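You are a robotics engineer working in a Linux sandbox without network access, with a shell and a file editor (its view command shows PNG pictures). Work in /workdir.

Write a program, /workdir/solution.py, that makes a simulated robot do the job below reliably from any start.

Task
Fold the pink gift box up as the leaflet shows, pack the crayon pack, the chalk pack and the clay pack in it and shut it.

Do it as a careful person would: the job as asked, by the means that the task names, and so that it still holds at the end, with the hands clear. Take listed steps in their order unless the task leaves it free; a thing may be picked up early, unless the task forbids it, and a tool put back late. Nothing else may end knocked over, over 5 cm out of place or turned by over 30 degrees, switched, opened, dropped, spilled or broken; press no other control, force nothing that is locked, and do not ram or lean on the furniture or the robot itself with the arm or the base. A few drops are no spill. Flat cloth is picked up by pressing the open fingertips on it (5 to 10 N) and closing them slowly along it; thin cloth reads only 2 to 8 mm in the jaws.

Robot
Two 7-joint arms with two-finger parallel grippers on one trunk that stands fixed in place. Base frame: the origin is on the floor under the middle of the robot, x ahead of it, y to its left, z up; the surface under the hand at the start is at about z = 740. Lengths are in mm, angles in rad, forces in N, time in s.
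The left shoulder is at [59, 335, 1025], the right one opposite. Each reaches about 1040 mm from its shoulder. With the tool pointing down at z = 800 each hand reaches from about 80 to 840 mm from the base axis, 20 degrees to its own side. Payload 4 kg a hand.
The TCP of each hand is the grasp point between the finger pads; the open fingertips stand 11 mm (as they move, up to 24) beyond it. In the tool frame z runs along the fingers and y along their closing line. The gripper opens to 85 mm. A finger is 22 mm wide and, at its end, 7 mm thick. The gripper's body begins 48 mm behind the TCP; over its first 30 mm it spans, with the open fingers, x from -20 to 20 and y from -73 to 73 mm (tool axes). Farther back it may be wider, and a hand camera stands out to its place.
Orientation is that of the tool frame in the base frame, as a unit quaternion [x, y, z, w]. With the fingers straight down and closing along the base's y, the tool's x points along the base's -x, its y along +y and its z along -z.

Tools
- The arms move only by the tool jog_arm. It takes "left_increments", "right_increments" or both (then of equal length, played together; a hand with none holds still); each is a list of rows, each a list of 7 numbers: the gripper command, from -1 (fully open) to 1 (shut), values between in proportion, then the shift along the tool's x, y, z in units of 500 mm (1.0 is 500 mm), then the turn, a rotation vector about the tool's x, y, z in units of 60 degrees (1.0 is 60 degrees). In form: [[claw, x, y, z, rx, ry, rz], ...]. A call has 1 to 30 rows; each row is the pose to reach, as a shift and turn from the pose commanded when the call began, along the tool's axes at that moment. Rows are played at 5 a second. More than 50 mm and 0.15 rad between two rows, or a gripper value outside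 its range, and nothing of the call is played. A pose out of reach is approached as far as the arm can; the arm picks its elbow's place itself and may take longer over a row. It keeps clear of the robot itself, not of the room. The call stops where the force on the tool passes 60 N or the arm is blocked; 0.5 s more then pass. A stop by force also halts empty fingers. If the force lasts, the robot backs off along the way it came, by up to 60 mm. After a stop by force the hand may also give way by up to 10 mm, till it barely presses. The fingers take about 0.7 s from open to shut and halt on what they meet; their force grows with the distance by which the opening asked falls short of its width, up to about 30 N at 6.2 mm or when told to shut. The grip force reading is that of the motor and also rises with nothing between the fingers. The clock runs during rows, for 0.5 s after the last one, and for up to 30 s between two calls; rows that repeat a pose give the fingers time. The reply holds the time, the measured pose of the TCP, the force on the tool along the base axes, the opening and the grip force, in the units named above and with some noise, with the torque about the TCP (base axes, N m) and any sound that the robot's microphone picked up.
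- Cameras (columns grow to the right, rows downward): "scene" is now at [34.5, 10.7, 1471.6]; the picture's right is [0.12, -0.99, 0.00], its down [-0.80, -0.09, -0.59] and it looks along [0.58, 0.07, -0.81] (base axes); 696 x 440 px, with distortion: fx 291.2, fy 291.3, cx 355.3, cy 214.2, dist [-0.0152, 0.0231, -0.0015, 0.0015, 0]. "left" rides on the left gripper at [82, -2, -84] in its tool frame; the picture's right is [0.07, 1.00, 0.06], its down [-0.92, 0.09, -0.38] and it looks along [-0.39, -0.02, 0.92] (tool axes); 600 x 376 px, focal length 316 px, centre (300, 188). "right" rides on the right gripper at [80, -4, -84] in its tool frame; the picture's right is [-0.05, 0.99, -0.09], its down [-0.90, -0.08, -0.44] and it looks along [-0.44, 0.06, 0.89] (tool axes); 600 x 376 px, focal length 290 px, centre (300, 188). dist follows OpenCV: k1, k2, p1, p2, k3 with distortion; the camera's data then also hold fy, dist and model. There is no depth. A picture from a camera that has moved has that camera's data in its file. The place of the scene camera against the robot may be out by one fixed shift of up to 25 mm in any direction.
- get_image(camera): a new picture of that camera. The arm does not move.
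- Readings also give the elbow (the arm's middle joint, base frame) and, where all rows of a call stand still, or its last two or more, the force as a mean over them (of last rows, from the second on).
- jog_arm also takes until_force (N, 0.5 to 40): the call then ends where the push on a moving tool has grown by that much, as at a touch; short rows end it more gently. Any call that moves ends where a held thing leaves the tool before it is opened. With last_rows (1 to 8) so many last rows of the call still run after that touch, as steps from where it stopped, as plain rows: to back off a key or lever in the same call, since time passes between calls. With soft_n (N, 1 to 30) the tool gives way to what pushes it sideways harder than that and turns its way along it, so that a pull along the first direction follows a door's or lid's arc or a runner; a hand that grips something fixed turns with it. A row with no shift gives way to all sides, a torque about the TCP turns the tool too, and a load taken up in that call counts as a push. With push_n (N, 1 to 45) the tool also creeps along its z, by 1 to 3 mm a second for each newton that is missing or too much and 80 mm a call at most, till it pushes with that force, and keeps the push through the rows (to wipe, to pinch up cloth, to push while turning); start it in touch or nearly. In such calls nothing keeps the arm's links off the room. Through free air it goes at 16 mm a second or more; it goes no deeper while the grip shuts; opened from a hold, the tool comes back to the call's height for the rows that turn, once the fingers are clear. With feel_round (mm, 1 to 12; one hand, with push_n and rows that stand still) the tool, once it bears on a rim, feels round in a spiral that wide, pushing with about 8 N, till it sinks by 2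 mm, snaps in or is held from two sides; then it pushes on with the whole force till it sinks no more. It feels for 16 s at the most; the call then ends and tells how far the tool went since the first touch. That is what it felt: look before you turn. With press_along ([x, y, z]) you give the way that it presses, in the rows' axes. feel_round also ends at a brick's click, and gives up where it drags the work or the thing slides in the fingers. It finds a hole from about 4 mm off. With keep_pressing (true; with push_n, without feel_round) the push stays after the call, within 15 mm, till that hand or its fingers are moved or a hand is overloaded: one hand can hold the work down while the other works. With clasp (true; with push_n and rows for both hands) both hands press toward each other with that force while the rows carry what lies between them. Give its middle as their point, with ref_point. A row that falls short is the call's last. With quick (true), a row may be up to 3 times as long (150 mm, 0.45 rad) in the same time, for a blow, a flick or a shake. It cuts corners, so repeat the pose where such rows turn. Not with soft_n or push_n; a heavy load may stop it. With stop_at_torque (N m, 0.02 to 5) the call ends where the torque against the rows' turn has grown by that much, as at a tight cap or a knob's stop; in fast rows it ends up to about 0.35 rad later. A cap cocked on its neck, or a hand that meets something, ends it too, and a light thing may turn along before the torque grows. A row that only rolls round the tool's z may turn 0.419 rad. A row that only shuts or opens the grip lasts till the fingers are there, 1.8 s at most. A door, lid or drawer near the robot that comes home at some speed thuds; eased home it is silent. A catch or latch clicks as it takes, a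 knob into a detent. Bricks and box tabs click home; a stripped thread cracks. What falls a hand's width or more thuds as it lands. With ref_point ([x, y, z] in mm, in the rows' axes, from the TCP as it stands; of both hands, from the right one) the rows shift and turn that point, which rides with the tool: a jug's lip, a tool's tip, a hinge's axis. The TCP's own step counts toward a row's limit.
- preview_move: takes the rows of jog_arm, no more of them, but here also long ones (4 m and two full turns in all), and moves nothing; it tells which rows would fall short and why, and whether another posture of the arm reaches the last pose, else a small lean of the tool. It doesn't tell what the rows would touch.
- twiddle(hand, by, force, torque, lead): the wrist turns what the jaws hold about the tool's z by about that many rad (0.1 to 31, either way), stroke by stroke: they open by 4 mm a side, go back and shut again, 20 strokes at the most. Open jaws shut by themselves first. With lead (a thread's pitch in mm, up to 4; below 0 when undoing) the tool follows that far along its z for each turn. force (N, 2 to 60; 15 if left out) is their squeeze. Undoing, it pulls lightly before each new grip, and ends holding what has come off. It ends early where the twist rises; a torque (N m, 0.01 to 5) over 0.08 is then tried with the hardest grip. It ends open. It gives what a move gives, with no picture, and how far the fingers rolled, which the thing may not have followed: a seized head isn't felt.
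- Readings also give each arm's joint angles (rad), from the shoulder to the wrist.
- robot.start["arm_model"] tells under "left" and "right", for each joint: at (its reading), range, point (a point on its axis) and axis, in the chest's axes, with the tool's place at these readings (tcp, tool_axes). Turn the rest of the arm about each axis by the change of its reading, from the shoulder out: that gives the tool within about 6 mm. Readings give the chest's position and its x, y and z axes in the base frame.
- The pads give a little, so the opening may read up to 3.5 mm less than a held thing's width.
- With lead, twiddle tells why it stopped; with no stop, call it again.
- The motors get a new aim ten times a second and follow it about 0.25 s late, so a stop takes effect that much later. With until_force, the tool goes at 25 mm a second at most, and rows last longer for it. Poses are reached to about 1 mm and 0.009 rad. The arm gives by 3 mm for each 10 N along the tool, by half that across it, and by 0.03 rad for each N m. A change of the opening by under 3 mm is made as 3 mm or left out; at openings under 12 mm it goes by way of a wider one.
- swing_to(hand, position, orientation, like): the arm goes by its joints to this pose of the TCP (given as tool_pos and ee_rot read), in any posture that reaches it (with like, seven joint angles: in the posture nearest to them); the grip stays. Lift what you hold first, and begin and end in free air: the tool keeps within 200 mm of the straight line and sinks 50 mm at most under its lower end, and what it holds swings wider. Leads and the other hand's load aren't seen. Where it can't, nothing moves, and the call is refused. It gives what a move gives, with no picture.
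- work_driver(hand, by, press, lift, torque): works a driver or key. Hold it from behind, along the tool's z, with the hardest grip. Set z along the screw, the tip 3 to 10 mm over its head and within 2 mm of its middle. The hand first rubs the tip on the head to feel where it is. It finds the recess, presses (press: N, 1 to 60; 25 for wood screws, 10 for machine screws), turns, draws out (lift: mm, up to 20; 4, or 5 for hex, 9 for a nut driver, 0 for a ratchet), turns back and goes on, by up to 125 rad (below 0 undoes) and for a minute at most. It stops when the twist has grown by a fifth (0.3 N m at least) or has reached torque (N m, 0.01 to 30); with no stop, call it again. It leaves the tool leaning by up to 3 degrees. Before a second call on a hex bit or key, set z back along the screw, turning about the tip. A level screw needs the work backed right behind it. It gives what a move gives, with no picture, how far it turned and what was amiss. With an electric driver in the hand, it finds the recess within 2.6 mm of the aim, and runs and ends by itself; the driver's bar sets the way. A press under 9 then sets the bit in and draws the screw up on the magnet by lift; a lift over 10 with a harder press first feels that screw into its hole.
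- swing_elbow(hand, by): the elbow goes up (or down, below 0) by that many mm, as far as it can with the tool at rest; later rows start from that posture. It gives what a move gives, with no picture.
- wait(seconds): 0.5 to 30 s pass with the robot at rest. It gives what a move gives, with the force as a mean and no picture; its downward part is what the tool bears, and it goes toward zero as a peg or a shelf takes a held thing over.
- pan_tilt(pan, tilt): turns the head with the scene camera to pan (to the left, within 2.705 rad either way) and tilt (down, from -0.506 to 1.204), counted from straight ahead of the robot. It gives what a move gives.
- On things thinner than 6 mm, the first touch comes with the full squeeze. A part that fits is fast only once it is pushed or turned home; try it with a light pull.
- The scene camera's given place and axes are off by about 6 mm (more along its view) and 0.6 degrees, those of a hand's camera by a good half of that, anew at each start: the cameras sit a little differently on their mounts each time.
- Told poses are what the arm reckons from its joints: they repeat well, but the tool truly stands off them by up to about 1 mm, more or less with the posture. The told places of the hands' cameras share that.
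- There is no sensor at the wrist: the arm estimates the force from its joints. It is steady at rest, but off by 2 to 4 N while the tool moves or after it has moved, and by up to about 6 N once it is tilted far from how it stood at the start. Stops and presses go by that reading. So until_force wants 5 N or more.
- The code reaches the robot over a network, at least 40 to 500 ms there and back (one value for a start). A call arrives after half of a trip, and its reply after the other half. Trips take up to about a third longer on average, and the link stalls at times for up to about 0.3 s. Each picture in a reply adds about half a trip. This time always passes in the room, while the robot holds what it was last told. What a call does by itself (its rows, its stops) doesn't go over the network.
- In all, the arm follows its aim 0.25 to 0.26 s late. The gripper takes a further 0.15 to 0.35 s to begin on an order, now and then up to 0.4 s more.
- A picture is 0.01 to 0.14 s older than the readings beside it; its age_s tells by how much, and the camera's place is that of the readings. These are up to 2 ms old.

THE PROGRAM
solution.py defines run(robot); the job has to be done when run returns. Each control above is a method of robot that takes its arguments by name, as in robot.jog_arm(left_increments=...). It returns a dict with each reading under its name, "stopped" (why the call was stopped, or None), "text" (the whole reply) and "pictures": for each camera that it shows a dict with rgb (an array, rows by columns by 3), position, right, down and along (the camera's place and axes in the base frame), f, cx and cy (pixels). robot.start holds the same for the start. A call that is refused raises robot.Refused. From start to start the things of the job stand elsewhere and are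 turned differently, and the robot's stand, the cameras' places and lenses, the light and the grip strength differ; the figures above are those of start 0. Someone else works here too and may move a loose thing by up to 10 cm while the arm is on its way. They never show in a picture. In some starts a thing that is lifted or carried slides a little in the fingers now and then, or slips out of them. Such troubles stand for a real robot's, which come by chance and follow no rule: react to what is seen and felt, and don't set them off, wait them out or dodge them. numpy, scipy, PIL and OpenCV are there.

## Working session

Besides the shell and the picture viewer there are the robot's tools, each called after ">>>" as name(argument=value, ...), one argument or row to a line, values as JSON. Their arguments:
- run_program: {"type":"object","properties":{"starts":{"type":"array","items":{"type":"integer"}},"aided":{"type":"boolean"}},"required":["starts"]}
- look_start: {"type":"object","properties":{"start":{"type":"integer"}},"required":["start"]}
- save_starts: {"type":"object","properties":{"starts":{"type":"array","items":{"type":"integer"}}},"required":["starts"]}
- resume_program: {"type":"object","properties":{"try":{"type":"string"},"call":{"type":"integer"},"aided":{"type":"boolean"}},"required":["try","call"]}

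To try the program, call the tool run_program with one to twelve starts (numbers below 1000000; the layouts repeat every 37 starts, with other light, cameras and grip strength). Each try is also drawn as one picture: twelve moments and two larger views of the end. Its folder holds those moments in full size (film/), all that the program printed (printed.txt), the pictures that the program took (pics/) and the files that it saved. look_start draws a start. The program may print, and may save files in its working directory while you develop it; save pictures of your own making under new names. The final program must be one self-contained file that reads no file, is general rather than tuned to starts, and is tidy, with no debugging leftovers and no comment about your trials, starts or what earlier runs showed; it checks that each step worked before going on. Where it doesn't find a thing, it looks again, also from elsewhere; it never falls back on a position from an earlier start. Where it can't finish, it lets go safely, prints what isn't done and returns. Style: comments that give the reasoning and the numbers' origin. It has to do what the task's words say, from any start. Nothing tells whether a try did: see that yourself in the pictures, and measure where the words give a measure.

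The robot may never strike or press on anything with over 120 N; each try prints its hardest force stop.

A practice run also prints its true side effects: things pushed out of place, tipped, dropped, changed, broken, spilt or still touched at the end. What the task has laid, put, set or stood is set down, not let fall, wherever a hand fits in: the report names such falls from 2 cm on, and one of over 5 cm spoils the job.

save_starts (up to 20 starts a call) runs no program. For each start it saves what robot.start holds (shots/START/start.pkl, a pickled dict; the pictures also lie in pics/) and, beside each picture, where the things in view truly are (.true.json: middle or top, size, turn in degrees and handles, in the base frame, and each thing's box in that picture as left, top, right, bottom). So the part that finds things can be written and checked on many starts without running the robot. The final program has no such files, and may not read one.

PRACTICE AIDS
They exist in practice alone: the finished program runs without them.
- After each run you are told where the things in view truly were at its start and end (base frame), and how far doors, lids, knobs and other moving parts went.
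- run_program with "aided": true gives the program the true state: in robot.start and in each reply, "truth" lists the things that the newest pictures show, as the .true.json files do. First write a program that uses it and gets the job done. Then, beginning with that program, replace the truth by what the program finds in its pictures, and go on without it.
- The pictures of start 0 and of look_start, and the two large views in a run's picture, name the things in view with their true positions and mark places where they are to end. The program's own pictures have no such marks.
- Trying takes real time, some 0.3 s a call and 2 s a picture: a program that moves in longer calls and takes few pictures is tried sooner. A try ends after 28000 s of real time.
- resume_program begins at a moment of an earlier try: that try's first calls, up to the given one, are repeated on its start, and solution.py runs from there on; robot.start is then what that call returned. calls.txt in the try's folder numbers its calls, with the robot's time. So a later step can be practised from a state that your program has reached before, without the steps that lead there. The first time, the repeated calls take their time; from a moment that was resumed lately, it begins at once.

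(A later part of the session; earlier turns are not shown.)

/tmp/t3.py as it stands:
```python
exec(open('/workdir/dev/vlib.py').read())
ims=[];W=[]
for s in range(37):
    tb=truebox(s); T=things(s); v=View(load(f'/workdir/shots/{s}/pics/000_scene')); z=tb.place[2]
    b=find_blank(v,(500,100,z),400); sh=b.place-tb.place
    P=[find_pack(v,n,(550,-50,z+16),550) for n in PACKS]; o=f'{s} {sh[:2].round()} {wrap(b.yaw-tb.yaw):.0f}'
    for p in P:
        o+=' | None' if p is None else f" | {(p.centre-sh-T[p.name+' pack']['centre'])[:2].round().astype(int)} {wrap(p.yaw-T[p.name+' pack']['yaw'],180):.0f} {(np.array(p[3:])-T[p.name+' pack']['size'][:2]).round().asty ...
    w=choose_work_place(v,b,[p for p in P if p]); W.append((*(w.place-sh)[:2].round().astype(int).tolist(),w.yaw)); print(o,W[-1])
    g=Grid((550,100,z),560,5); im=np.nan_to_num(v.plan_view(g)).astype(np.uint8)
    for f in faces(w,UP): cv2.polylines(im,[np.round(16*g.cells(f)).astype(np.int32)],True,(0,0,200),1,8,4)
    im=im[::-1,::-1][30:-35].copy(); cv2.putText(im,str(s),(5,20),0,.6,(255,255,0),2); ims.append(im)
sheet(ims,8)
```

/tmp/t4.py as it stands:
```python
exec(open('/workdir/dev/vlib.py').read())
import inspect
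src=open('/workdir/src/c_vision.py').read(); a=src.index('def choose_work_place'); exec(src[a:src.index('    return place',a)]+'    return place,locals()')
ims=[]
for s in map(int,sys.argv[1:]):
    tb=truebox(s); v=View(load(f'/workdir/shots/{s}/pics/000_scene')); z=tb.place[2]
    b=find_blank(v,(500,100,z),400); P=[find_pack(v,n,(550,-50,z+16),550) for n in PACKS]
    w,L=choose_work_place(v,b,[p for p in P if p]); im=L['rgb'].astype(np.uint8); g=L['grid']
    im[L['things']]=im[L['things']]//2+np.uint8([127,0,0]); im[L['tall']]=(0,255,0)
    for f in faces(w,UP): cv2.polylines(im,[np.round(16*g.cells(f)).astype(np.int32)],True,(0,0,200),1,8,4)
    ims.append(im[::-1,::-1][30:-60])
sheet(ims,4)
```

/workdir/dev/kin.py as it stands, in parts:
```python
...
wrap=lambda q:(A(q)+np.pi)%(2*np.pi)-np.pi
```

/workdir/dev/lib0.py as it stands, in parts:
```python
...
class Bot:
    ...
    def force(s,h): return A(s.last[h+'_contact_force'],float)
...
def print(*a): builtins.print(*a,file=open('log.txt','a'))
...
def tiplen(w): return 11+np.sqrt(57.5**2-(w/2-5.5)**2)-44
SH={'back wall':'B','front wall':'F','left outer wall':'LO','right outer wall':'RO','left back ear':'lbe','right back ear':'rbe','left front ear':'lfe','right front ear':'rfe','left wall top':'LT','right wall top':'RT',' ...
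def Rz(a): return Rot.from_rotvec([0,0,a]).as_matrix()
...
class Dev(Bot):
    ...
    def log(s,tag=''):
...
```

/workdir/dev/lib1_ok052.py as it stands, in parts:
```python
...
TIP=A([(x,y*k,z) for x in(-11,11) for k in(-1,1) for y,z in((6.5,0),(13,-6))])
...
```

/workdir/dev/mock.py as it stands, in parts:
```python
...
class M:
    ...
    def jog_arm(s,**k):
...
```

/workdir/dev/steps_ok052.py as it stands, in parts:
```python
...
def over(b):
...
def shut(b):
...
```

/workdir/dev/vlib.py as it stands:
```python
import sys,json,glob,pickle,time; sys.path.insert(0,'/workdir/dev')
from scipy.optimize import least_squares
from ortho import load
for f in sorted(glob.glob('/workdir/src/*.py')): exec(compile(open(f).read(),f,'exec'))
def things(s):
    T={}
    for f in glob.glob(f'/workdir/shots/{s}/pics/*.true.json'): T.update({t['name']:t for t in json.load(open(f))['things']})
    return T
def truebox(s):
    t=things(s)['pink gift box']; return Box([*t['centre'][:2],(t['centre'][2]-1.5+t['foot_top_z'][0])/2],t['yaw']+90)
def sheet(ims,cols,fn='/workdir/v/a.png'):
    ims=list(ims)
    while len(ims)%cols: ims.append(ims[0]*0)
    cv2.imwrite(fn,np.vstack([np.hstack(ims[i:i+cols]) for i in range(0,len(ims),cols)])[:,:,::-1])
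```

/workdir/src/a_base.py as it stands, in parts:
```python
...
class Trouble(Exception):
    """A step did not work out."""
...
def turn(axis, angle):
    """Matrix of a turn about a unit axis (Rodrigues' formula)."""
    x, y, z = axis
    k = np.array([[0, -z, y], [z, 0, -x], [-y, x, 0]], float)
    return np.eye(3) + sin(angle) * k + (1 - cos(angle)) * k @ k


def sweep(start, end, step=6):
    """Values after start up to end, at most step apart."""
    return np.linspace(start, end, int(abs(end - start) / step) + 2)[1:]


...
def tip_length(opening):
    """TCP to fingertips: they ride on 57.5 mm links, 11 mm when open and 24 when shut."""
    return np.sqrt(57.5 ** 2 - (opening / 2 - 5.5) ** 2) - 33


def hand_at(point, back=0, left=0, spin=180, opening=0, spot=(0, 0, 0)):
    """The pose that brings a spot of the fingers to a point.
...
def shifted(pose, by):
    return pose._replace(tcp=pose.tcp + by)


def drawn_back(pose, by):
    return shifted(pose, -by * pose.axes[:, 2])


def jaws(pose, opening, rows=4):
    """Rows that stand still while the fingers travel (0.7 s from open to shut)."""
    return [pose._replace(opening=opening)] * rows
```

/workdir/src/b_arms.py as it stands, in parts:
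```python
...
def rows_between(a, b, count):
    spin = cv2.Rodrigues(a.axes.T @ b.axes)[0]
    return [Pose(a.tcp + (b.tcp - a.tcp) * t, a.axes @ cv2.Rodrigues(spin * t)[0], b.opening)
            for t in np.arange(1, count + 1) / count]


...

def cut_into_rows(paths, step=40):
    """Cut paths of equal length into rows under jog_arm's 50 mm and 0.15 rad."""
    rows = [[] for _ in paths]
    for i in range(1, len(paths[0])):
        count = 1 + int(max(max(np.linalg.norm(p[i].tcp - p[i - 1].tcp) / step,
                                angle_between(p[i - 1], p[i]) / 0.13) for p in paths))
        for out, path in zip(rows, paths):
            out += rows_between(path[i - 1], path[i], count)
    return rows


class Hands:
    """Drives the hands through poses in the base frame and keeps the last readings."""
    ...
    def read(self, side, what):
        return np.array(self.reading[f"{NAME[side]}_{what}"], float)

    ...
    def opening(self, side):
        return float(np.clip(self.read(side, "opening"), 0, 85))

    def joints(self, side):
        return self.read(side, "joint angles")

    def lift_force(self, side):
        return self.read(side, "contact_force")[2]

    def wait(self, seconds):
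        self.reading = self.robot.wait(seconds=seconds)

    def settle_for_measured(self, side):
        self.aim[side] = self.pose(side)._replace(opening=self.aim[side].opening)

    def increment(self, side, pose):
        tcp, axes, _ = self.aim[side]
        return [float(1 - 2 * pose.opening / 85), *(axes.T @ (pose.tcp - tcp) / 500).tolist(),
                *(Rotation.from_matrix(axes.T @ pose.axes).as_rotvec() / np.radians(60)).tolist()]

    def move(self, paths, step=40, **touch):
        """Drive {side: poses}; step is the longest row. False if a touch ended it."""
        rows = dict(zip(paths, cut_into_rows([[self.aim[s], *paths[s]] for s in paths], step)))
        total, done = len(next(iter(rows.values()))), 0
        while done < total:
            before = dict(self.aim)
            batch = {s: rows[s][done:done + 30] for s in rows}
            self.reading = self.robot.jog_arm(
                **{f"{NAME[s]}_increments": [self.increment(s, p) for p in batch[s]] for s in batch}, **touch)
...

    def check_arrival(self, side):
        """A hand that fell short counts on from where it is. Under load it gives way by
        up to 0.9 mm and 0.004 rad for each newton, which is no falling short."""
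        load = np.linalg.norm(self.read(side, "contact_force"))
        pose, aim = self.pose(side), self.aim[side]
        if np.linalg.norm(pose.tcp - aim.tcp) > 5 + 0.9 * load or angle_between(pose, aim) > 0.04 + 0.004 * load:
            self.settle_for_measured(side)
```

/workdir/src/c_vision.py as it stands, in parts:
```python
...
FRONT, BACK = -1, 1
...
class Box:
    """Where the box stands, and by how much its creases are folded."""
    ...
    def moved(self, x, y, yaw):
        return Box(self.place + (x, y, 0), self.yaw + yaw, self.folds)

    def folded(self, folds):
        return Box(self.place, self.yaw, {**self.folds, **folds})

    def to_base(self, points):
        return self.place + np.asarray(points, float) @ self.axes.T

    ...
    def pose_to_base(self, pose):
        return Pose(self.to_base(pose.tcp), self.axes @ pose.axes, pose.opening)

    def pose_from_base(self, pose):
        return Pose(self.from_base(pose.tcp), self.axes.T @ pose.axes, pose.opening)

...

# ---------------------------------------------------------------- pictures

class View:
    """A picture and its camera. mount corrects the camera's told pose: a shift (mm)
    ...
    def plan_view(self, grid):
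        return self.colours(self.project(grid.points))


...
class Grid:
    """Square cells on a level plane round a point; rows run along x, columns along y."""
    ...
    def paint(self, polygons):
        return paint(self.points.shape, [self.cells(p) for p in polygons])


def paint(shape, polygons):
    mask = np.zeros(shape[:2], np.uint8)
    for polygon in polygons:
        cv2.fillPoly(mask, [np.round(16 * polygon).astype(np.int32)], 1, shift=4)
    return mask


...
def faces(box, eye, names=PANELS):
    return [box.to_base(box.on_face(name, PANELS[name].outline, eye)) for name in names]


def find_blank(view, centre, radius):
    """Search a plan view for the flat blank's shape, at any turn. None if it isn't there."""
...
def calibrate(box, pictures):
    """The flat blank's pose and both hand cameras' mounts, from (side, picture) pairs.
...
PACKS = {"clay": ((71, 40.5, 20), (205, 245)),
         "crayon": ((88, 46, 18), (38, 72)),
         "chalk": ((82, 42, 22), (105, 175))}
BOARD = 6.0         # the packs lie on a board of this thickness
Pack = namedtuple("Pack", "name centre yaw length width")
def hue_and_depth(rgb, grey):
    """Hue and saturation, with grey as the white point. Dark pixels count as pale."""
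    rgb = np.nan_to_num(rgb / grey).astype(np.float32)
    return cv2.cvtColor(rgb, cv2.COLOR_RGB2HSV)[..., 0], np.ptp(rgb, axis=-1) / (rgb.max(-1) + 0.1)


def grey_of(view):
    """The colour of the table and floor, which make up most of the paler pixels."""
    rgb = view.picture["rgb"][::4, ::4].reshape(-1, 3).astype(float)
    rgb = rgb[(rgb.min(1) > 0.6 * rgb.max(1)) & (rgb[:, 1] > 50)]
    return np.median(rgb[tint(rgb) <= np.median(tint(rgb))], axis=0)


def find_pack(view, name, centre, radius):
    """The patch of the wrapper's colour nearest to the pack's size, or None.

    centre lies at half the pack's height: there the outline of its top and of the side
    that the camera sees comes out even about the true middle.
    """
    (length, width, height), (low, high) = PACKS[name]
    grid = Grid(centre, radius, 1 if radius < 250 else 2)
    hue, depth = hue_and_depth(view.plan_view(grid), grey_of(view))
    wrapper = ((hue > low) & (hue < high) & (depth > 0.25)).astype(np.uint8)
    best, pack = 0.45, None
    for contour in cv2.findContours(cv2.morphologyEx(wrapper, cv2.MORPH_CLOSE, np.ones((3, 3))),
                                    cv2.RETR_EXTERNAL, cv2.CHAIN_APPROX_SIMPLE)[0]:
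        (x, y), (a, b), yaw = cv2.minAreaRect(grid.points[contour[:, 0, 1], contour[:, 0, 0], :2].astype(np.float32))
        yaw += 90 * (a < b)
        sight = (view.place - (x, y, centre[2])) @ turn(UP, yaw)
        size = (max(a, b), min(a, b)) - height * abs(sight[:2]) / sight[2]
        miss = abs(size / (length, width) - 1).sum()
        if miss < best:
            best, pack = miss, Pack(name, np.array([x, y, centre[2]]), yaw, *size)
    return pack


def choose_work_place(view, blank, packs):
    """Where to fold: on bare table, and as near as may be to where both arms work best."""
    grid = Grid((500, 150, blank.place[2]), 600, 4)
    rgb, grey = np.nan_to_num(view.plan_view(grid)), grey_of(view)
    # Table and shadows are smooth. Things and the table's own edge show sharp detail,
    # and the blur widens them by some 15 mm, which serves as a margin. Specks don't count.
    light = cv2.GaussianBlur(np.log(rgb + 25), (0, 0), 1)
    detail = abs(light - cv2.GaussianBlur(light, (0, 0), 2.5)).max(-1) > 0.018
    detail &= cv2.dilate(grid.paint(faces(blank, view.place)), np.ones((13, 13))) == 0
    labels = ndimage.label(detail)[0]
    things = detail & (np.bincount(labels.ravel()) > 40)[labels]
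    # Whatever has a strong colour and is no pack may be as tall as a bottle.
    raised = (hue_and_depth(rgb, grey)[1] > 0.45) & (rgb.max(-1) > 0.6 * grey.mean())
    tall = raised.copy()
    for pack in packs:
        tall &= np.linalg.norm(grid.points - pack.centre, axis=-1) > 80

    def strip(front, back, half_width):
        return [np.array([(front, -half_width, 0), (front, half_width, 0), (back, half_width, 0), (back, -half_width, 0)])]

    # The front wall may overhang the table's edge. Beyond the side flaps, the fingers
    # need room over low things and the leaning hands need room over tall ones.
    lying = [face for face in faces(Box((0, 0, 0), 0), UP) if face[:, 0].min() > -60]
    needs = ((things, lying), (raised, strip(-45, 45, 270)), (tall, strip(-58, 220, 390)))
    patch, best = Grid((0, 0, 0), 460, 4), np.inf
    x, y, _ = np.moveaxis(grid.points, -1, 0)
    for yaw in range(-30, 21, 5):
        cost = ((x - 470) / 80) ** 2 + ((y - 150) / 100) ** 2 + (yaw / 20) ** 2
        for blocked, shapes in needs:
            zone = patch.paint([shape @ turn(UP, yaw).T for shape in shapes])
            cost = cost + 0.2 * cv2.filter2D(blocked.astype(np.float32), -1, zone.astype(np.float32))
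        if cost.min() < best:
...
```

View /workdir/v/a.png

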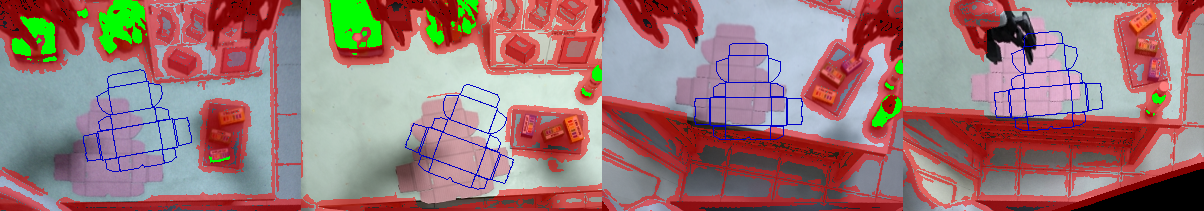

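```bash
cd /workdir && python3 - <<'E'
p='src/c_vision.py'; s=open(p).read()
a=s.index("    light = cv2.GaussianBlur(np.log(rgb + 25)"); b=s.index("    # Whatever has a strong")
s=s[:a]+'''    bare = cv2.dilate(grid.paint(faces(blank, view.place)), np.ones((7, 7))) == 0
    fine, coarse = (cv2.GaussianBlur(np.log(rgb + 25) * bare[..., None], (0, 0), blur)
                    / (cv2.GaussianBlur(1.0 * bare, (0, 0), blur)[..., None] + 1e-6) for blur in (1, 2.7))
    detail = bare & (abs(fine - coarse).max(-1) > 0.018)
    labels = ndimage.label(detail)[0]
    things = detail & (np.bincount(labels.ravel()) > 100)[labels]
'''+s[b:]
s=s.replace("needs = ((things, lying),","needs = ((things, lying + strip(-70, 0, 150)),")
a=s.index("def find_pack("); b=s.index("def choose_work_place")
s=s[:a]+'''def find_pack(view, name, centre, radius, tolerance):
    """The patch of the wrapper's colour that is nearest to the pack in size, or None.

    centre lies at half the pack's height: there the outline of its top and of the sides
    that the camera sees comes out even about the true middle.
    """
    (length, width, height), (low, high) = PACKS[name]
    grid = Grid(centre, radius, 1 if radius < 250 else 2)
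    hue, depth = hue_and_depth(view.plan_view(grid), grey_of(view))
    pack = None
    for least in (0.2, 0.3, 0.4):       # glare pales a wrapper, and the board is bluish
        wrapper = ((hue > low) & (hue < high) & (depth > least)).astype(np.uint8)
        for contour in cv2.findContours(cv2.morphologyEx(wrapper, cv2.MORPH_CLOSE, np.ones((3, 3))),
                                        cv2.RETR_EXTERNAL, cv2.CHAIN_APPROX_SIMPLE)[0]:
            rim = grid.points[contour[:, 0, 1], contour[:, 0, 0], :2]
            (x, y), (a, b), yaw = cv2.minAreaRect(rim.astype(np.float32))
            yaw += 90 * (a < b)
            sight = (view.place - (x, y, centre[2])) @ turn(UP, yaw)
            size = (max(a, b), min(a, b)) - height * abs(sight[:2]) / sight[2]
            miss = abs(size / (length, width) - 1).sum()
            if miss < tolerance:
                tolerance, pack = miss, Pack(name, np.array([x, y, centre[2]]), yaw, *size)
    return pack


'''+s[b:]
open(p,'w').write(s)

p='src/b_arms.py'; s=open(p).read()
a=s.index("    def move(self, paths"); b=s.index("    def check_arrival")
s=s[:a]+'''    def move(self, paths, step=40):
        """Drive {side: poses}; step is the longest row, so it sets the speed."""
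        rows = dict(zip(paths, cut_into_rows([[self.aim[s], *paths[s]] for s in paths], step)))
        stops = 0
        while any(rows.values()):
            before, count = dict(self.aim), len(next(iter(rows.values())))
            self.reading = self.robot.jog_arm(
                **{f"{NAME[s]}_increments": [self.increment(s, p) for p in rows[s][:30]] for s in rows})
            stopped = self.reading["stopped"]
            if not stopped:
                for side in rows:
                    self.aim[side], rows[side] = rows[side][:30][-1], rows[side][30:]
                    self.check_arrival(side)
                continue
            for side in SIDES:
                self.settle_for_measured(side)
            stops += 1
            if "left the tool" not in stopped or stops > 8:
                raise Trouble(stopped)
            # Card that slides off a finger ends a call like this too. Go on from that
            # row, and give the holding hand its press back, which any stop takes away.
            row = re.search(r"row (\\d+)", stopped)
            done = min(int(row.group(1)), count) - 1 if row else 0
            rest = [[self.aim[s], *rows.get(s, [before[s]] * count)[done:]] for s in SIDES]
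            rows = dict(zip(SIDES, cut_into_rows(rest, 45)))

    def easiest(self, side, paths):
        """The index of the path that strains the arm least; of like ones, the first."""
        least, choice = np.inf, 0
        for i, path in enumerate(paths):
            rows = cut_into_rows([[self.aim[side], *path]])[0]
            strain = self.model[side].strain(self.joints(side), rows, least) + 0.02 * i
            if strain < least:
                least, choice = strain, i
        return choice

    def press(self, poses, force):
        """Lower {side: pose of first touch} until each hand bears down with this force.

        Arm and fingers give by 0.3 to 0.8 mm for each newton, so 0.35 hardly overshoots.
        """
        self.move({s: [shifted(pose, 12 * UP)] for s, pose in poses.items()})
        free = {s: self.lift_force(s) for s in poses}
        missing = dict.fromkeys(poses, force)
        for _ in range(7):
            poses = {s: shifted(pose, -0.35 * missing[s] * UP) for s, pose in poses.items()}
            self.move({s: [pose] for s, pose in poses.items()}, step=4)
            missing = {s: force + free[s] - self.lift_force(s) for s in poses}
            if max(missing.values()) < 2 + 0.05 * force:
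                return
        raise Trouble("there is nothing to press on")

'''+s[b:]
s=s.replace('''def cut_into_rows(''','''def twist_between(a, b):
    """By how much the hand spins about its fingers from one pose to another."""
    r = a.axes.T @ b.axes
    return np.degrees(np.arctan2(r[0, 1] - r[1, 0], r[0, 0] + r[1, 1]))


def spun(pose, angle):
    return pose._replace(axes=pose.axes @ turn(UP, -angle))


def either_way_round(a, b):
    """Two paths from a to b, since the wrist's last joint has just under one full turn."""
    short = twist_between(a, b)
    straight = rows_between(a, spun(b, -short), 6)
    return [[spun(pose, twist * (i + 1) / 6) for i, pose in enumerate(straight)]
            for twist in (short, short - np.copysign(360, short))]


def cut_into_rows(''')
open(p,'w').write(s)
E
cat > src/d_paths.py <<'E'


# ---------------------------------------------------------------- poses in the box frame

def home(side, spin=180, opening=0):
    """Beside and above the box: clear of it at every stage, and with all of it in view."""
    return hand_at((40, side * 170, 200), 0, side * 25, spin, opening)


def on_wall(end, angle, radius, v, off=0):
    """A point of the front or back wall folded by angle, off mm outside its middle."""
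    return np.array([end * (FLOOR_U + radius * cos(angle) + off * sin(angle)), v,
                     MID + radius * sin(angle) - off * cos(angle)])


def on_raised_blank(angle, radius, v):
    """A point of the floor and front wall, raised as one about the back crease."""
    return np.array([FLOOR_U - radius * cos(angle), v, MID + radius * sin(angle)])


def on_flap(side, angle, radius):
    return np.array([0, side * (FLOOR_V + radius * cos(angle)), 1 + radius * sin(angle)])


def behind_back_wall(side, angle, radius, v):
    """The shut fingertips' front corner on the outside of the back wall or the lid."""
    return hand_at(on_wall(BACK, angle, radius, side * v, MID), np.interp(angle, (50, 90, 105), (0, 12, 0)),
                   side * 42, spot=(-FINGER, side * TIP, 0))


def ear_push(side, end, crease_v, height, first, last):
    """Two paths: the shut fingers push an ear or a wing round its upright crease from the
    first angle to the last, and they come back. They push 38 mm from the crease, and low
    down, so that the wall is not bent. The hand leans outward, and away from the lid."""
    corners = np.array([(x, k * y, z) for x in (-FINGER, FINGER) for k in (-1, 1)
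                        for y, z in ((TIP, 0), (BACKING, -6))])

    def pusher(angle, gap=0, up=0, radius=38):
        back, out = (-22, 42) if end == BACK else (8, 30)
        pose = hand_at((end * FLOOR_U, side * crease_v, height + up), back * np.clip(angle / 90, 0, 1), side * out)
        along = np.array([-end * sin(angle), side * cos(angle), 0])
        ahead = np.array([-end * cos(angle), -side * sin(angle), 0])
        return shifted(pose, radius * along - (MID + gap + (corners @ pose.axes.T @ ahead).max()) * ahead)

    return ([pusher(0, 25, 70, 85), pusher(first, 25, 0, 70), pusher(first, 25), *map(pusher, sweep(first, last, 7))],
            [*map(pusher, sweep(last, 80, 12)), pusher(80, 15, 70)])


def on_tuck(side, angle=0, opening=0):
    """Jaws round the tuck flap. As it is bent forward the lid leans back a little, which
    bends the crease further without bringing the wrist down on the table."""
    lid = 0.15 * angle
    point = (57.5 + LID * sin(lid) - 20 * sin(angle), side * 30, MID + WALL + LID * cos(lid) + 20 * cos(angle))
    return hand_at(point, -angle, side * 35, 90, opening)


def lid_contacts(lid, tuck, behind):
    """Points on the outside of lid and tuck flap, behind mm and 28 mm from their crease."""
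    def way(angle):
        return np.array([-sin(angle), 0, cos(angle)])

    crease = (57.5, -14, MID + WALL) + LID * way(lid)
    return (crease - behind * way(lid) + MID * way(lid - 90),
            crease + 28 * way(lid + tuck) + MID * way(lid + tuck - 90))


def on_lid(lid, behind, opening, back=0):
    """The right hand's rear fingertip on the lid; the other finger stands before the tuck."""
    return hand_at(lid_contacts(lid, 0, behind)[0], back, -25, 90, opening, (opening / 2, -FINGER, 0))


def astride_lid(lid, tuck):
    """One fingertip on the lid and one on the tuck flap: the opening sets their angle."""
    span = np.subtract(*lid_contacts(lid, tuck, 34))
    return on_lid(lid, 34, np.linalg.norm(span), np.degrees(np.arctan2(-span[2], span[0])))
E
cat > src/e_job.py <<'E'


# ---------------------------------------------------------------- the job

class Job:
    def __init__(self, robot):
        self.robot = robot
        self.hands = Hands(robot)
        self.box = None
        self.mounts = {side: np.zeros(6) for side in SIDES}
        self.scene_shift = np.zeros(3)
        self.table = 740.0              # as the task tells it, until it is touched

    # -------- moving, in the box frame

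    def aim(self, side):
        return self.box.pose_from_base(self.hands.aim[side])

    def tip(self, side):
        pose = self.box.pose_from_base(self.hands.pose(side))
        return drawn_back(pose, -tip_length(pose.opening)).tcp

    def drive(self, side, path, step=40):
        self.hands.move({side: [self.box.pose_to_base(pose) for pose in path]}, step)

    def press(self, side, pose, force):
        self.hands.press({side: self.box.pose_to_base(pose)}, force)

    def approach(self, side, *paths):
        """Go by way of home to the start of the path that suits the arm best; give its index."""
        aim, ways = self.aim(side), []
        for path in paths:
            a, b = (home(side, 180 + twist_between(home(side), pose), pose.opening) for pose in (aim, path[0]))
            ways += [[a, *way, path[0]] for way in either_way_round(a, b)]
        choice = self.hands.easiest(side, [[self.box.pose_to_base(pose) for pose in way + paths[i // 2]]
                                           for i, way in enumerate(ways)])
        self.drive(side, ways[choice])
        return choice // 2

    def grip(self, side, pose, thickness, down):
        """Shut the jaws on card that should lie between them, and bear down on it a little."""
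        self.drive(side, [pose, *jaws(pose, 0), shifted(pose, -down * UP)._replace(opening=0)])
        return abs(self.hands.opening(side) - thickness) < 2

    def let_go(self, side, opening=24):
        pose = shifted(self.aim(side), 4 * UP)._replace(opening=opening)
        self.drive(side, [*jaws(pose, opening), drawn_back(pose, 70)])

    def lift_off(self, side):
        self.drive(side, [shifted(self.aim(side), 60 * UP)], step=20)

    # -------- looking

    def picture(self, camera):
        return self.robot.get_image(camera=camera)["pictures"][camera]

    def hand_view(self, side):
        return View(self.picture(NAME[side]), self.mounts[side])

    def scene_view(self):
        view = View(self.picture("scene"))
        view.place += self.scene_shift
        return view

    def look(self, side):
        """Find the box anew from home, by the panels whose folds are certain."""
        self.approach(side, [home(side)])
        return self.hand_view(side)

    def stands(self, view, name, low, high):
        return True

    # -------- the flat blank

    def find_blank_by_head(self):
        for pan in (0.1, 0.7, -0.5):
            self.hands.reading = self.robot.pan_tilt(pan=pan, tilt=1.0)
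            self.hands.wait(0.5)
            view = self.scene_view()
            blank = find_blank(view, (500, 100, self.table), 500)
            if blank:
                return view, blank
        raise Trouble("the flat box is nowhere to be seen")

    def find_blank_by_hand(self):
        """From where the left hand is, else from over the place where the head sees it."""
        blank = find_blank(self.hand_view(LEFT), self.box.place, 200)
        if not blank:
            self.box = Box(self.find_blank_by_head()[1].place, 0)
            self.approach(LEFT, [home(LEFT, 90)])
            blank = find_blank(self.hand_view(LEFT), self.box.place, 200)
        if not blank:
            raise Trouble("the hand camera does not see the flat box")
        return blank

    def drag(self, blank, goal):
        """Slide the blank under two fingertips, whose pads grip it better than the table does."""
        turned = wrap(goal.yaw - blank.yaw)
        start, end = Box(blank.to_base((20, 0, 0)), -turned / 2), Box(goal.to_base((20, 0, 0)), turned / 2)
        touch = {s: hand_at((0, s * 105, CARD), 0, s * 25, 90, spot=(0, s * FINGER, 0)) for s in SIDES}
        self.box = start
        self.hands.move({s: [start.pose_to_base(shifted(touch[s], up * UP)) for up in (150, 20)] for s in SIDES})
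        self.hands.press({s: start.pose_to_base(touch[s]) for s in SIDES}, 12)
        self.table += np.mean([self.tip(s)[2] for s in SIDES]) - CARD - FINGER * sin(25)
        pressed = {s: self.aim(s) for s in SIDES}
        shift = (end.place - start.place)[:2]
        self.hands.move({s: [start.moved(*t * shift, t * turned).pose_to_base(pressed[s]) for t in sweep(0, 1, 0.1)]
                         for s in SIDES}, step=8)
        self.box = Box((*goal.place[:2], self.table), 0)
        self.hands.move({s: [shifted(self.hands.aim[s], 40 * UP), self.box.pose_to_base(home(s, 90))] for s in SIDES})

    def lay_out(self):
        """Bring the blank to where both arms reach all of it, and measure it there."""
        aside = {}
        for side in SIDES:          # out of the head's sight, and over the tallest things
            ways = either_way_round(self.hands.aim[side], hand_at((500, side * 330, 1040), 0, side * 10, 90))
            aside[side] = ways[self.hands.easiest(side, ways)]
        self.hands.move(aside)
        view, seen = self.find_blank_by_head()
        self.box = seen
        blank = self.find_blank_by_hand()
        if np.linalg.norm(blank.place - seen.place) < 45:       # more is no camera error
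            self.scene_shift = blank.place - seen.place
            view.place += self.scene_shift
        goal = choose_work_place(view, Box(seen.place + self.scene_shift, seen.yaw), self.packs_on_table(view, PACKS))
        for _ in range(7):
            # Over 50 degrees at a time would bring one hand in front of the other.
            share = min(1, 50 / (abs(wrap(goal.yaw - blank.yaw)) + 1))
            self.drag(blank, blank.moved(*share * (goal.place - blank.place)[:2], share * wrap(goal.yaw - blank.yaw)))
            blank = self.find_blank_by_hand()
            if np.linalg.norm((blank.place - goal.place)[:2]) < 22 and abs(wrap(blank.yaw - goal.yaw)) < 7:
                if self.measure(blank):
                    return
                blank = self.find_blank_by_hand()
        raise Trouble("the flat box does not come to its work place")

    def measure(self, blank):
        pictures = []
        for spin in (0, 90, 180):
            self.hands.move({s: [blank.pose_to_base(home(s, spin))] for s in SIDES})
            pictures += [(s, self.picture(NAME[s])) for s in SIDES]
        self.hands.move({s: [blank.pose_to_base(home(s, 90))] for s in SIDES})
        result = calibrate(blank, pictures)
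        if result:
            self.box, self.mounts = result
        return bool(result)

    # -------- front and back wall

    def raise_blank(self):
        """With the back wall held down, stand floor and front wall up and grip the wall.

        Flat card cannot be pinched, so the pad of one open finger is pushed 9 mm into its
        front edge (8 N) and lifts it by friction. The crease then keeps it some 25 mm off
        the table, and the finger goes in again, well under the edge, to raise it fully.
        """
        edge, v = 2 * FLOOR_U + 57.6, -25       # v is beside the thumb notch

        def pad(point, back, left=0, under=0, opening=60):
            return hand_at(point, back, left, 90, opening, (-opening / 2, 0, under))

        def lifting(angle, radius=edge - 9):
            return pad(on_raised_blank(angle, radius, v) - np.interp(angle, (0, 8), (4, 0.5)) * UP, -8)

        def raising(angle, opening=60):
            return pad(on_raised_blank(angle, edge - 9, v), np.interp(angle, (50, 82), (-15, -8)),
                       np.interp(angle, (20, 70), (0, -35)), 20, opening)

        path = [pad((-125, v, 120), -8), pad((-122, v, 10), -8)]
        self.approach(RIGHT, path)
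        self.drive(RIGHT, path)
        self.drive(RIGHT, [pad((-122, v, -2.5), -8), lifting(0)], step=4)
        self.drive(RIGHT, [lifting(angle) for angle in sweep(0, 40, 2.5)])
        self.drive(RIGHT, [lifting(32, edge - 7), lifting(24, edge - 5), lifting(18, edge - 3), lifting(16, edge + 12),
                           pad((-125, v, 30), -15), pad((-125, v, 4), -15), pad((-99, v, 4), -15)], step=9)
        self.drive(RIGHT, [raising(angle) for angle in sweep(8, 82, 3)])
        hold = on_raised_blank(82, 2 * FLOOR_U + 28, v)
        self.drive(RIGHT, [pad(hold, -8, -35, 0, opening) for opening in (60, 52, 44, 36, 28, 18, 10, 0, 0, 0, 0)])
        if abs(self.hands.opening(RIGHT) - CARD) < 2:
            return True
        self.let_go(RIGHT)
        return False

    def fold_front_wall(self):
        def holding(floor, wall, down):
            """The floor raised about the back crease; wall is the grip's angle to the table."""
            point = on_raised_blank(floor, 2 * FLOOR_U, -25) + (-28 * cos(wall), 0, 28 * sin(wall) - down)
            return hand_at(point, wall - 90, -35, 90)

        on_back_wall = hand_at((95, 0, CARD), 17, 25, 90, spot=(TIP, FINGER, 0))
        self.approach(LEFT, [shifted(on_back_wall, 60 * UP)])
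        self.press(LEFT, on_back_wall, 28)
        if not any(self.raise_blank() for _ in range(3)):
            raise Trouble("the front wall cannot be lifted")
        self.drive(LEFT, [shifted(on_back_wall, by) for by in ((5, 0, 15), (15, 250, 40))])
        # Laying the floor down again under an upright grip folds the front wall, and
        # leaves the back wall and the lid half raised.
        self.drive(RIGHT, [holding(floor, min(floor, 90), 6) for floor in sweep(82, 102)])
        self.hands.wait(SETTLE / 2)
        self.drive(RIGHT, [holding(floor, 90, min(3, floor / 25)) for floor in sweep(102, 0)])
        # At 139 degrees the wall's ears lie on the side flaps.
        self.drive(RIGHT, [holding(0, wall, 6) for wall in sweep(90, 139)])
        self.hands.wait(SETTLE)
        self.drive(RIGHT, [holding(0, wall, 4) for wall in sweep(139, 84)])
        on_side_flap = hand_at((0, 170, CARD), 0, 25, 90, 80, (0, FINGER, 0))
        self.approach(LEFT, [shifted(on_side_flap, 90 * UP)])
        self.press(LEFT, on_side_flap, 40)
        self.let_go(RIGHT)
        self.box = self.box.folded({"front": 80, "back": 50})
        view = self.look(RIGHT)
        if not (self.stands(view, "front", 65, 100) and self.stands(view, "back", 35, 100)):
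            raise Trouble("the front wall does not stay up")

    def fold_back_wall(self):
        """Reach under the lid's wing, then slide down to the wall and push it far over.

        From 139 degrees on its ears bend on the side flaps. They spring back from a push
        of 22 N, which gives the 145 degrees that the wall needs, but not from much more.
        """
        def pushing(angle, down=0):
            pose = behind_back_wall(RIGHT, angle, np.interp(angle, (85, 105), (120, 48)),
                                    np.interp(angle, (80, 98), (105, 77)))
            return shifted(pose, -down * UP)

        path = [shifted(pushing(22), (12, -100, 25)), shifted(pushing(22), (12, 0, -10)),
                *map(pushing, [*sweep(22, 80), *sweep(80, 105, 2.5), *sweep(105, 145)]), pushing(152, 4), pushing(155, 9)]
        self.approach(RIGHT, path)
        self.drive(RIGHT, path, step=20)
        self.hands.wait(SETTLE)
        self.drive(RIGHT, [*(behind_back_wall(RIGHT, angle, 48, 77) for angle in sweep(152, 90, 8)),
                           *(shifted(behind_back_wall(RIGHT, 90, 48, v), (25, 0, 10)) for v in (77, 190))])
        self.box = self.box.folded({"back": 87})
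        if not self.stands(self.look(RIGHT), "back", 78, 100):
            raise Trouble("the back wall does not stay up")

    # -------- ears and side walls

    def push_round(self, side, name, *where):
        """Fold an ear or a wing; a second try is made if it does not stay in."""
        for _ in range(2):
            there, back = ear_push(side, *where)
            self.approach(side, there)
            self.drive(side, there)
            self.hands.wait(SETTLE)
            self.drive(side, back)
            self.box = self.box.folded({(name, side): 94})
            if self.stands(self.look(side), (name, side), 75, 115):
                return
        raise Trouble(f"the {NAME[side]} {name} does not stay in")

    def fold_ears(self):
        for side in (RIGHT, LEFT):
            self.push_round(side, "front ear", FRONT, EAR_V, 15, 0, 163)
            self.push_round(side, "back ear", BACK, EAR_V, 15, -25, 164)    # it is bent back a bit
            if side == RIGHT:
                self.take_front_wall()
                self.lift_off(LEFT)
        # The pushes have drawn the back wall outward, and it stays where it is put.
        path = [behind_back_wall(LEFT, angle, 120, v) for angle, v in ((70, 190), (70, 105), (96, 105), (75, 105), (75, 190))]
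        self.approach(LEFT, path)
        self.drive(LEFT, path, step=12)

    def take_front_wall(self):
        """The side walls only roll over the ears while both walls stand at 82..91 degrees."""
        pose = hand_at((-57.8, -40, 25), -3, -35, 90, 30)
        self.approach(RIGHT, [drawn_back(pose, 110), pose])
        if not self.grip(RIGHT, pose, CARD, 5):
            raise Trouble("the front wall is not between the jaws")

    def take_side_wall(self, side):
        pose = hand_at((-10, side * 90, 35), -6, opening=26)
        self.drive(side, jaws(shifted(pose, 40 * UP), 26))
        if not self.grip(side, pose, 3 * CARD + 0.6, 3):
            raise Trouble(f"the {NAME[side]} wall is not three layers thick")

    def roll_side(self, side):
        """The other hand tips the box so that the fingers get under the side flap. They stand
        it up, roll it over the ears from inside open jaws and pinch it flat."""
        def under(point, out, opening=0, depth=18):
            """The back of the inner finger at a point, depth mm from its tip."""
            return hand_at(point, -6, side * out, 180, opening, (0, -side * (opening / 2 + BACKING), depth))

        def pad(v, w, out=0, opening=42, which=1):
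            """The tip of the outer (1) or inner (-1) pad, or the middle (0), at a point."""
            return hand_at((0, side * v, w), -6, side * out, 180, opening, (0, which * side * opening / 2, 0))

        def tipped(angle):
            roll, pivot = turn((1, 0, 0), side * angle), np.array([0, -side * (120 if side == LEFT else 105), MID])
            return Pose(pivot + roll @ (holder.tcp - pivot), roll @ holder.axes, 0)

        holder, below = self.aim(-side), under(on_flap(side, 20, FLAP), 40)
        path = [shifted(below, (0, side * 32, up)) for up in (40, 0)]
        self.approach(side, path + [pad(95, 7)])
        self.drive(side, path)
        self.drive(-side, [tipped(angle) for angle in sweep(0, 13, 2)])
        self.drive(side, [below], step=10)
        self.drive(-side, [tipped(angle) for angle in sweep(13, 0, 2)])
        self.drive(side, [*(under(on_flap(side, angle, FLAP), 40) for angle in sweep(20, 50)),
                          *(under(on_flap(side, angle, 107), np.interp(angle, (50, 90), (40, 25)), depth=6)
                            for angle in sweep(50, 90))])
        self.drive(side, [under((0, side * 94, 107 - opening / 6), 25, opening, 6) for opening in (8, 16, 24, 32, 42, 42)])
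        self.drive(side, [pad(v, w, 25, which=-1) for v, w in ((90, 96), (80, 91), (70, 85), (60, 75), (58, 61))], step=7)
        self.drive(side, [pad(96, 36, 18), pad(96, 30, 10), pad(96, 26), pad(95.5, 7)], step=5)
        self.hands.wait(6)
        # Pinched low down, the tabs slide over the floor to their slots; higher up they jam.
        self.drive(side, [pad(95.5, 7, 0, opening) for opening in np.repeat((36, 30, 24, 18, 12.2), (2, 2, 3, 3, 3))])
        self.drive(side, jaws(pad(90, 7, 0, 0, 0), 0))
        layers = self.hands.opening(side) / CARD
        self.drive(side, [*(pad(95.5, 7, 0, opening) for opening in np.repeat((12.2, 16), 3)), *jaws(pad(90, 7, 0, 24, 0), 24, 3)])
        self.drive(side, [pad(90, 75, 0, 24, 0), *jaws(pad(90, 75, 0, 0, 0), 0)])
        if abs(layers - 3.1) > 0.6:
            return False
        self.press(side, pad(90, RIM + 1, 0, 0, 0), 28)
        seated = self.tip(side)[2] < RIM + 2.5
        self.drive(side, [pad(90, 75, 0, 0, 0)])
        return seated

    def fold_sides(self):
        for side in SIDES:
            if not self.roll_side(side):
                raise Trouble(f"the {NAME[side]} wall does not lock")
            self.box = self.box.folded({"front": 89, "back": 89, **{
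                (name, side): 90 for name in ("outer", "top", "inner", "front ear", "back ear")}})
            self.take_side_wall(side)
            self.let_go(-side)
            self.look(-side)
        self.hold_rim()
        self.let_go(RIGHT)
        self.look(RIGHT)

    def hold_rim(self):
        """The left hand holds the box down by the outer edge of its wall, clear of the lid."""
        pose = hand_at((-22, 95, RIM + 1), 0, 25, 90, 36, (0, -3, 0))
        self.approach(LEFT, [shifted(pose, (0, 20, 30))])
        self.press(LEFT, pose, 20)

    # -------- the packs

    def packs_on_table(self, view, names):
        found = (find_pack(view, name, (550, -50, self.table + BOARD + 10), 550, 0.8) for name in names)
        return [pack for pack in found if pack]

    def pack_all(self):
        pass

    # -------- the lid

    def take_tuck(self, side):
        pose = on_tuck(side, opening=60)
        self.approach(side, [drawn_back(pose, 70), pose])
        self.drive(side, [pose])
        if not self.grip(side, on_tuck(side, opening=30), CARD, 3):
            raise Trouble("the tuck flap is not between the jaws")

    def fold_lid_flaps(self):
        self.take_tuck(RIGHT)
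        self.lift_off(LEFT)
        for side in SIDES:
            self.push_round(side, "wing", BACK, LID_V, 125, 0, 160)
            self.take_tuck(side)
            self.let_go(-side)
        self.hold_rim()
        # Bent only so far, the tuck springs against the front wall and keeps the lid shut.
        self.drive(RIGHT, [on_tuck(RIGHT, angle) for angle in sweep(0, 82)])
        self.hands.wait(SETTLE / 2)
        self.drive(RIGHT, [on_tuck(RIGHT, angle) for angle in sweep(82, 46)])
        self.let_go(RIGHT)
        self.box = self.box.folded({"tuck": 50})
        self.look(RIGHT)

    def shut_lid(self):
        """The rear finger brings the lid down while the front one tucks the flap in, past
        the front wall's top, which it meets at a lid angle of 65 degrees."""
        start = shifted(on_lid(0, 22, 85), (14, 0, 0))
        path = [shifted(start, (0, -30, 75)), start,
                *(on_lid(lid, 22 + lid / 4.5, 85, 0.45 * max(0, lid - 26)) for lid in sweep(0, 54))]
        self.approach(RIGHT, path)
        self.drive(RIGHT, path)
        self.drive(RIGHT, [astride_lid(54, tuck) for tuck in (35, 35, 35, *sweep(35, 109))])
        self.drive(RIGHT, [astride_lid(lid, 109) for lid in sweep(54, 71, 2)])
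        self.drive(RIGHT, [on_lid(71, 34, 75)])
        self.drive(RIGHT, [on_lid(lid, 25, 75) for lid in sweep(71, 95, 3)])
        self.hands.wait(SETTLE)
        self.lift_off(RIGHT)
        self.box = self.box.folded({"lid": 90, "tuck": 90})
        self.look(RIGHT)

    def clear_hands(self):
        """Let go of whatever is held and take both hands up and away."""
        for side in SIDES:
            pose = self.hands.pose(side)
            pose = pose._replace(opening=min(85, pose.opening + 15))
            self.hands.move({side: [*jaws(pose, pose.opening), drawn_back(pose, 60),
                                    shifted(drawn_back(pose, 60), (0, 0, max(0, self.table + 200 - pose.tcp[2])))]})


def run(robot):
    job = Job(robot)
    steps = [("lay the blank out", job.lay_out), ("fold the front wall", job.fold_front_wall),
             ("fold the back wall", job.fold_back_wall), ("fold the ears", job.fold_ears),
             ("roll the side walls", job.fold_sides), ("put the packs in", job.pack_all),
             ("fold the lid's flaps", job.fold_lid_flaps), ("shut the lid", job.shut_lid)]
    try:
        while steps:
            steps[0][1]()
            steps.pop(0)
        print("The box is folded, packed and shut.")
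    except (Trouble, robot.Refused) as trouble:
        print(f"Stopped: {trouble}. Not done: {', '.join(name for name, _ in steps)}.")
    job.clear_hands()
E
sed -i 's/,550) for n/,550,.8) for n/' /tmp/t3.py /tmp/t4.py; python3 /tmp/t3.py | awk '{n=gsub("None","None"); printf "%s%s %s%s%s; ", $1,(n?"!":""),$(NF-2),$(NF-1),$NF}'; cat dev/kin.py | head -30
```

```text
0 (469,137,0); 1 (409,217,10); 2 (462,157,0); 3 (449,161,-5); 4 (433,213,-5); 5 (467,155,0); 6 (448,224,0); 7 (441,134,0); 8 (454,193,0); 9 (409,148,0); 10 (439,193,5); 11 (450,188,0); 12 (406,233,-5); 13 (459,218,0); 14 (443,150,0); 15 (550,152,-15); 16 (400,73,-5); 17 (429,194,10); 18 (427,224,-10); 19 (405,281,0); 20 (449,154,0); 21 (442,160,0); 22 (466,218,0); 23 (443,138,0); 24 (481,208,-5); 25 (575,174,5); 26 (474,227,5); 27 (470,160,0); 28 (457,143,0); 29 (455,149,0); 30 (458,140,0); 31 (442,144,0); 32 (427,253,0); 33 (465,163,5); 34 (538,174,0); 35 (479,139,0); 36 (466,170,0); import numpy as np,pickle
from scipy.spatial.transform import Rotation as Rot
A=np.array
ST=pickle.load(open('/workdir/shots/30/start.pkl','rb'))
def rot(a,t):
    K=A([[0,-a[2],a[1]],[a[2],0,-a[0]],[-a[1],a[0],0]]); return np.eye(3)+np.sin(t)*K+(1-np.cos(t))*K@K
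class Arm:
    def __init__(s,h,st=ST):
        m=st['arm_model'][h]; c=A(st['chest position']); s.at=A(m['at']); s.rng=A(m['range']); s.pt=A(m['point'])+c; s.ax=A(m['axis']); s.ax/=np.linalg.norm(s.ax,axis=1)[:,None]
        s.tcp=A(m['tcp'])+c; s.R=Rot.from_matrix(A(m['tool_axes']).T).as_matrix(); s.s=1 if h=='left' else -1
    def fk(s,q):
        R=np.eye(3); t=np.zeros(3); P=[];X=[]
        for i in range(7):
            P.append(R@s.pt[i]+t); X.append(R@s.ax[i]); M=rot(s.ax[i],q[i]-s.at[i]); t=t+R@(s.pt[i]-M@s.pt[i]); R=R@M
        return R@s.tcp+t,R@s.R,A(P),A(X)
    def jac(s,q):
        p,R,P,X=s.fk(q); return p,R,np.vstack([np.cross(X,p-P).T/1000,X.T]),P
    def swivel(s,q):
        P=s.fk(q)[2]; d=P[5]-P[1]; d/=np.linalg.norm(d); up=A([0,0,1.])-d*d[2]; up/=np.linalg.norm(up); e=P[3]-P[1]
        return np.arctan2(s.s*e@np.cross(up,d),e@up)
    def ik(s,p,R,q,psi=None,n=40):
        q=A(q,float)
        for _ in range(n):
            pp,RR,J,P=s.jac(q); e=np.r_[(p-pp)/1000,Rot.from_matrix(R@RR.T).as_rotvec()]
            if psi is not None:
                w=s.swivel(q); J=np.vstack([J,[(s.swivel(q+1e-5*np.eye(7)[i])-w)/1e-5 if i<4 else 0 for i in range(7)]]); e=np.r_[e,psi-w]
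            if abs(e).max()<1e-4: return q,True
            d=J.T@np.linalg.solve(J@J.T+1e-5*np.eye(len(e)),e); q+=d*min(1,.4/abs(d).max())
        return q,False
wrap=lambda q:(A(q)+np.pi)%(2*np.pi)-np.pi
```

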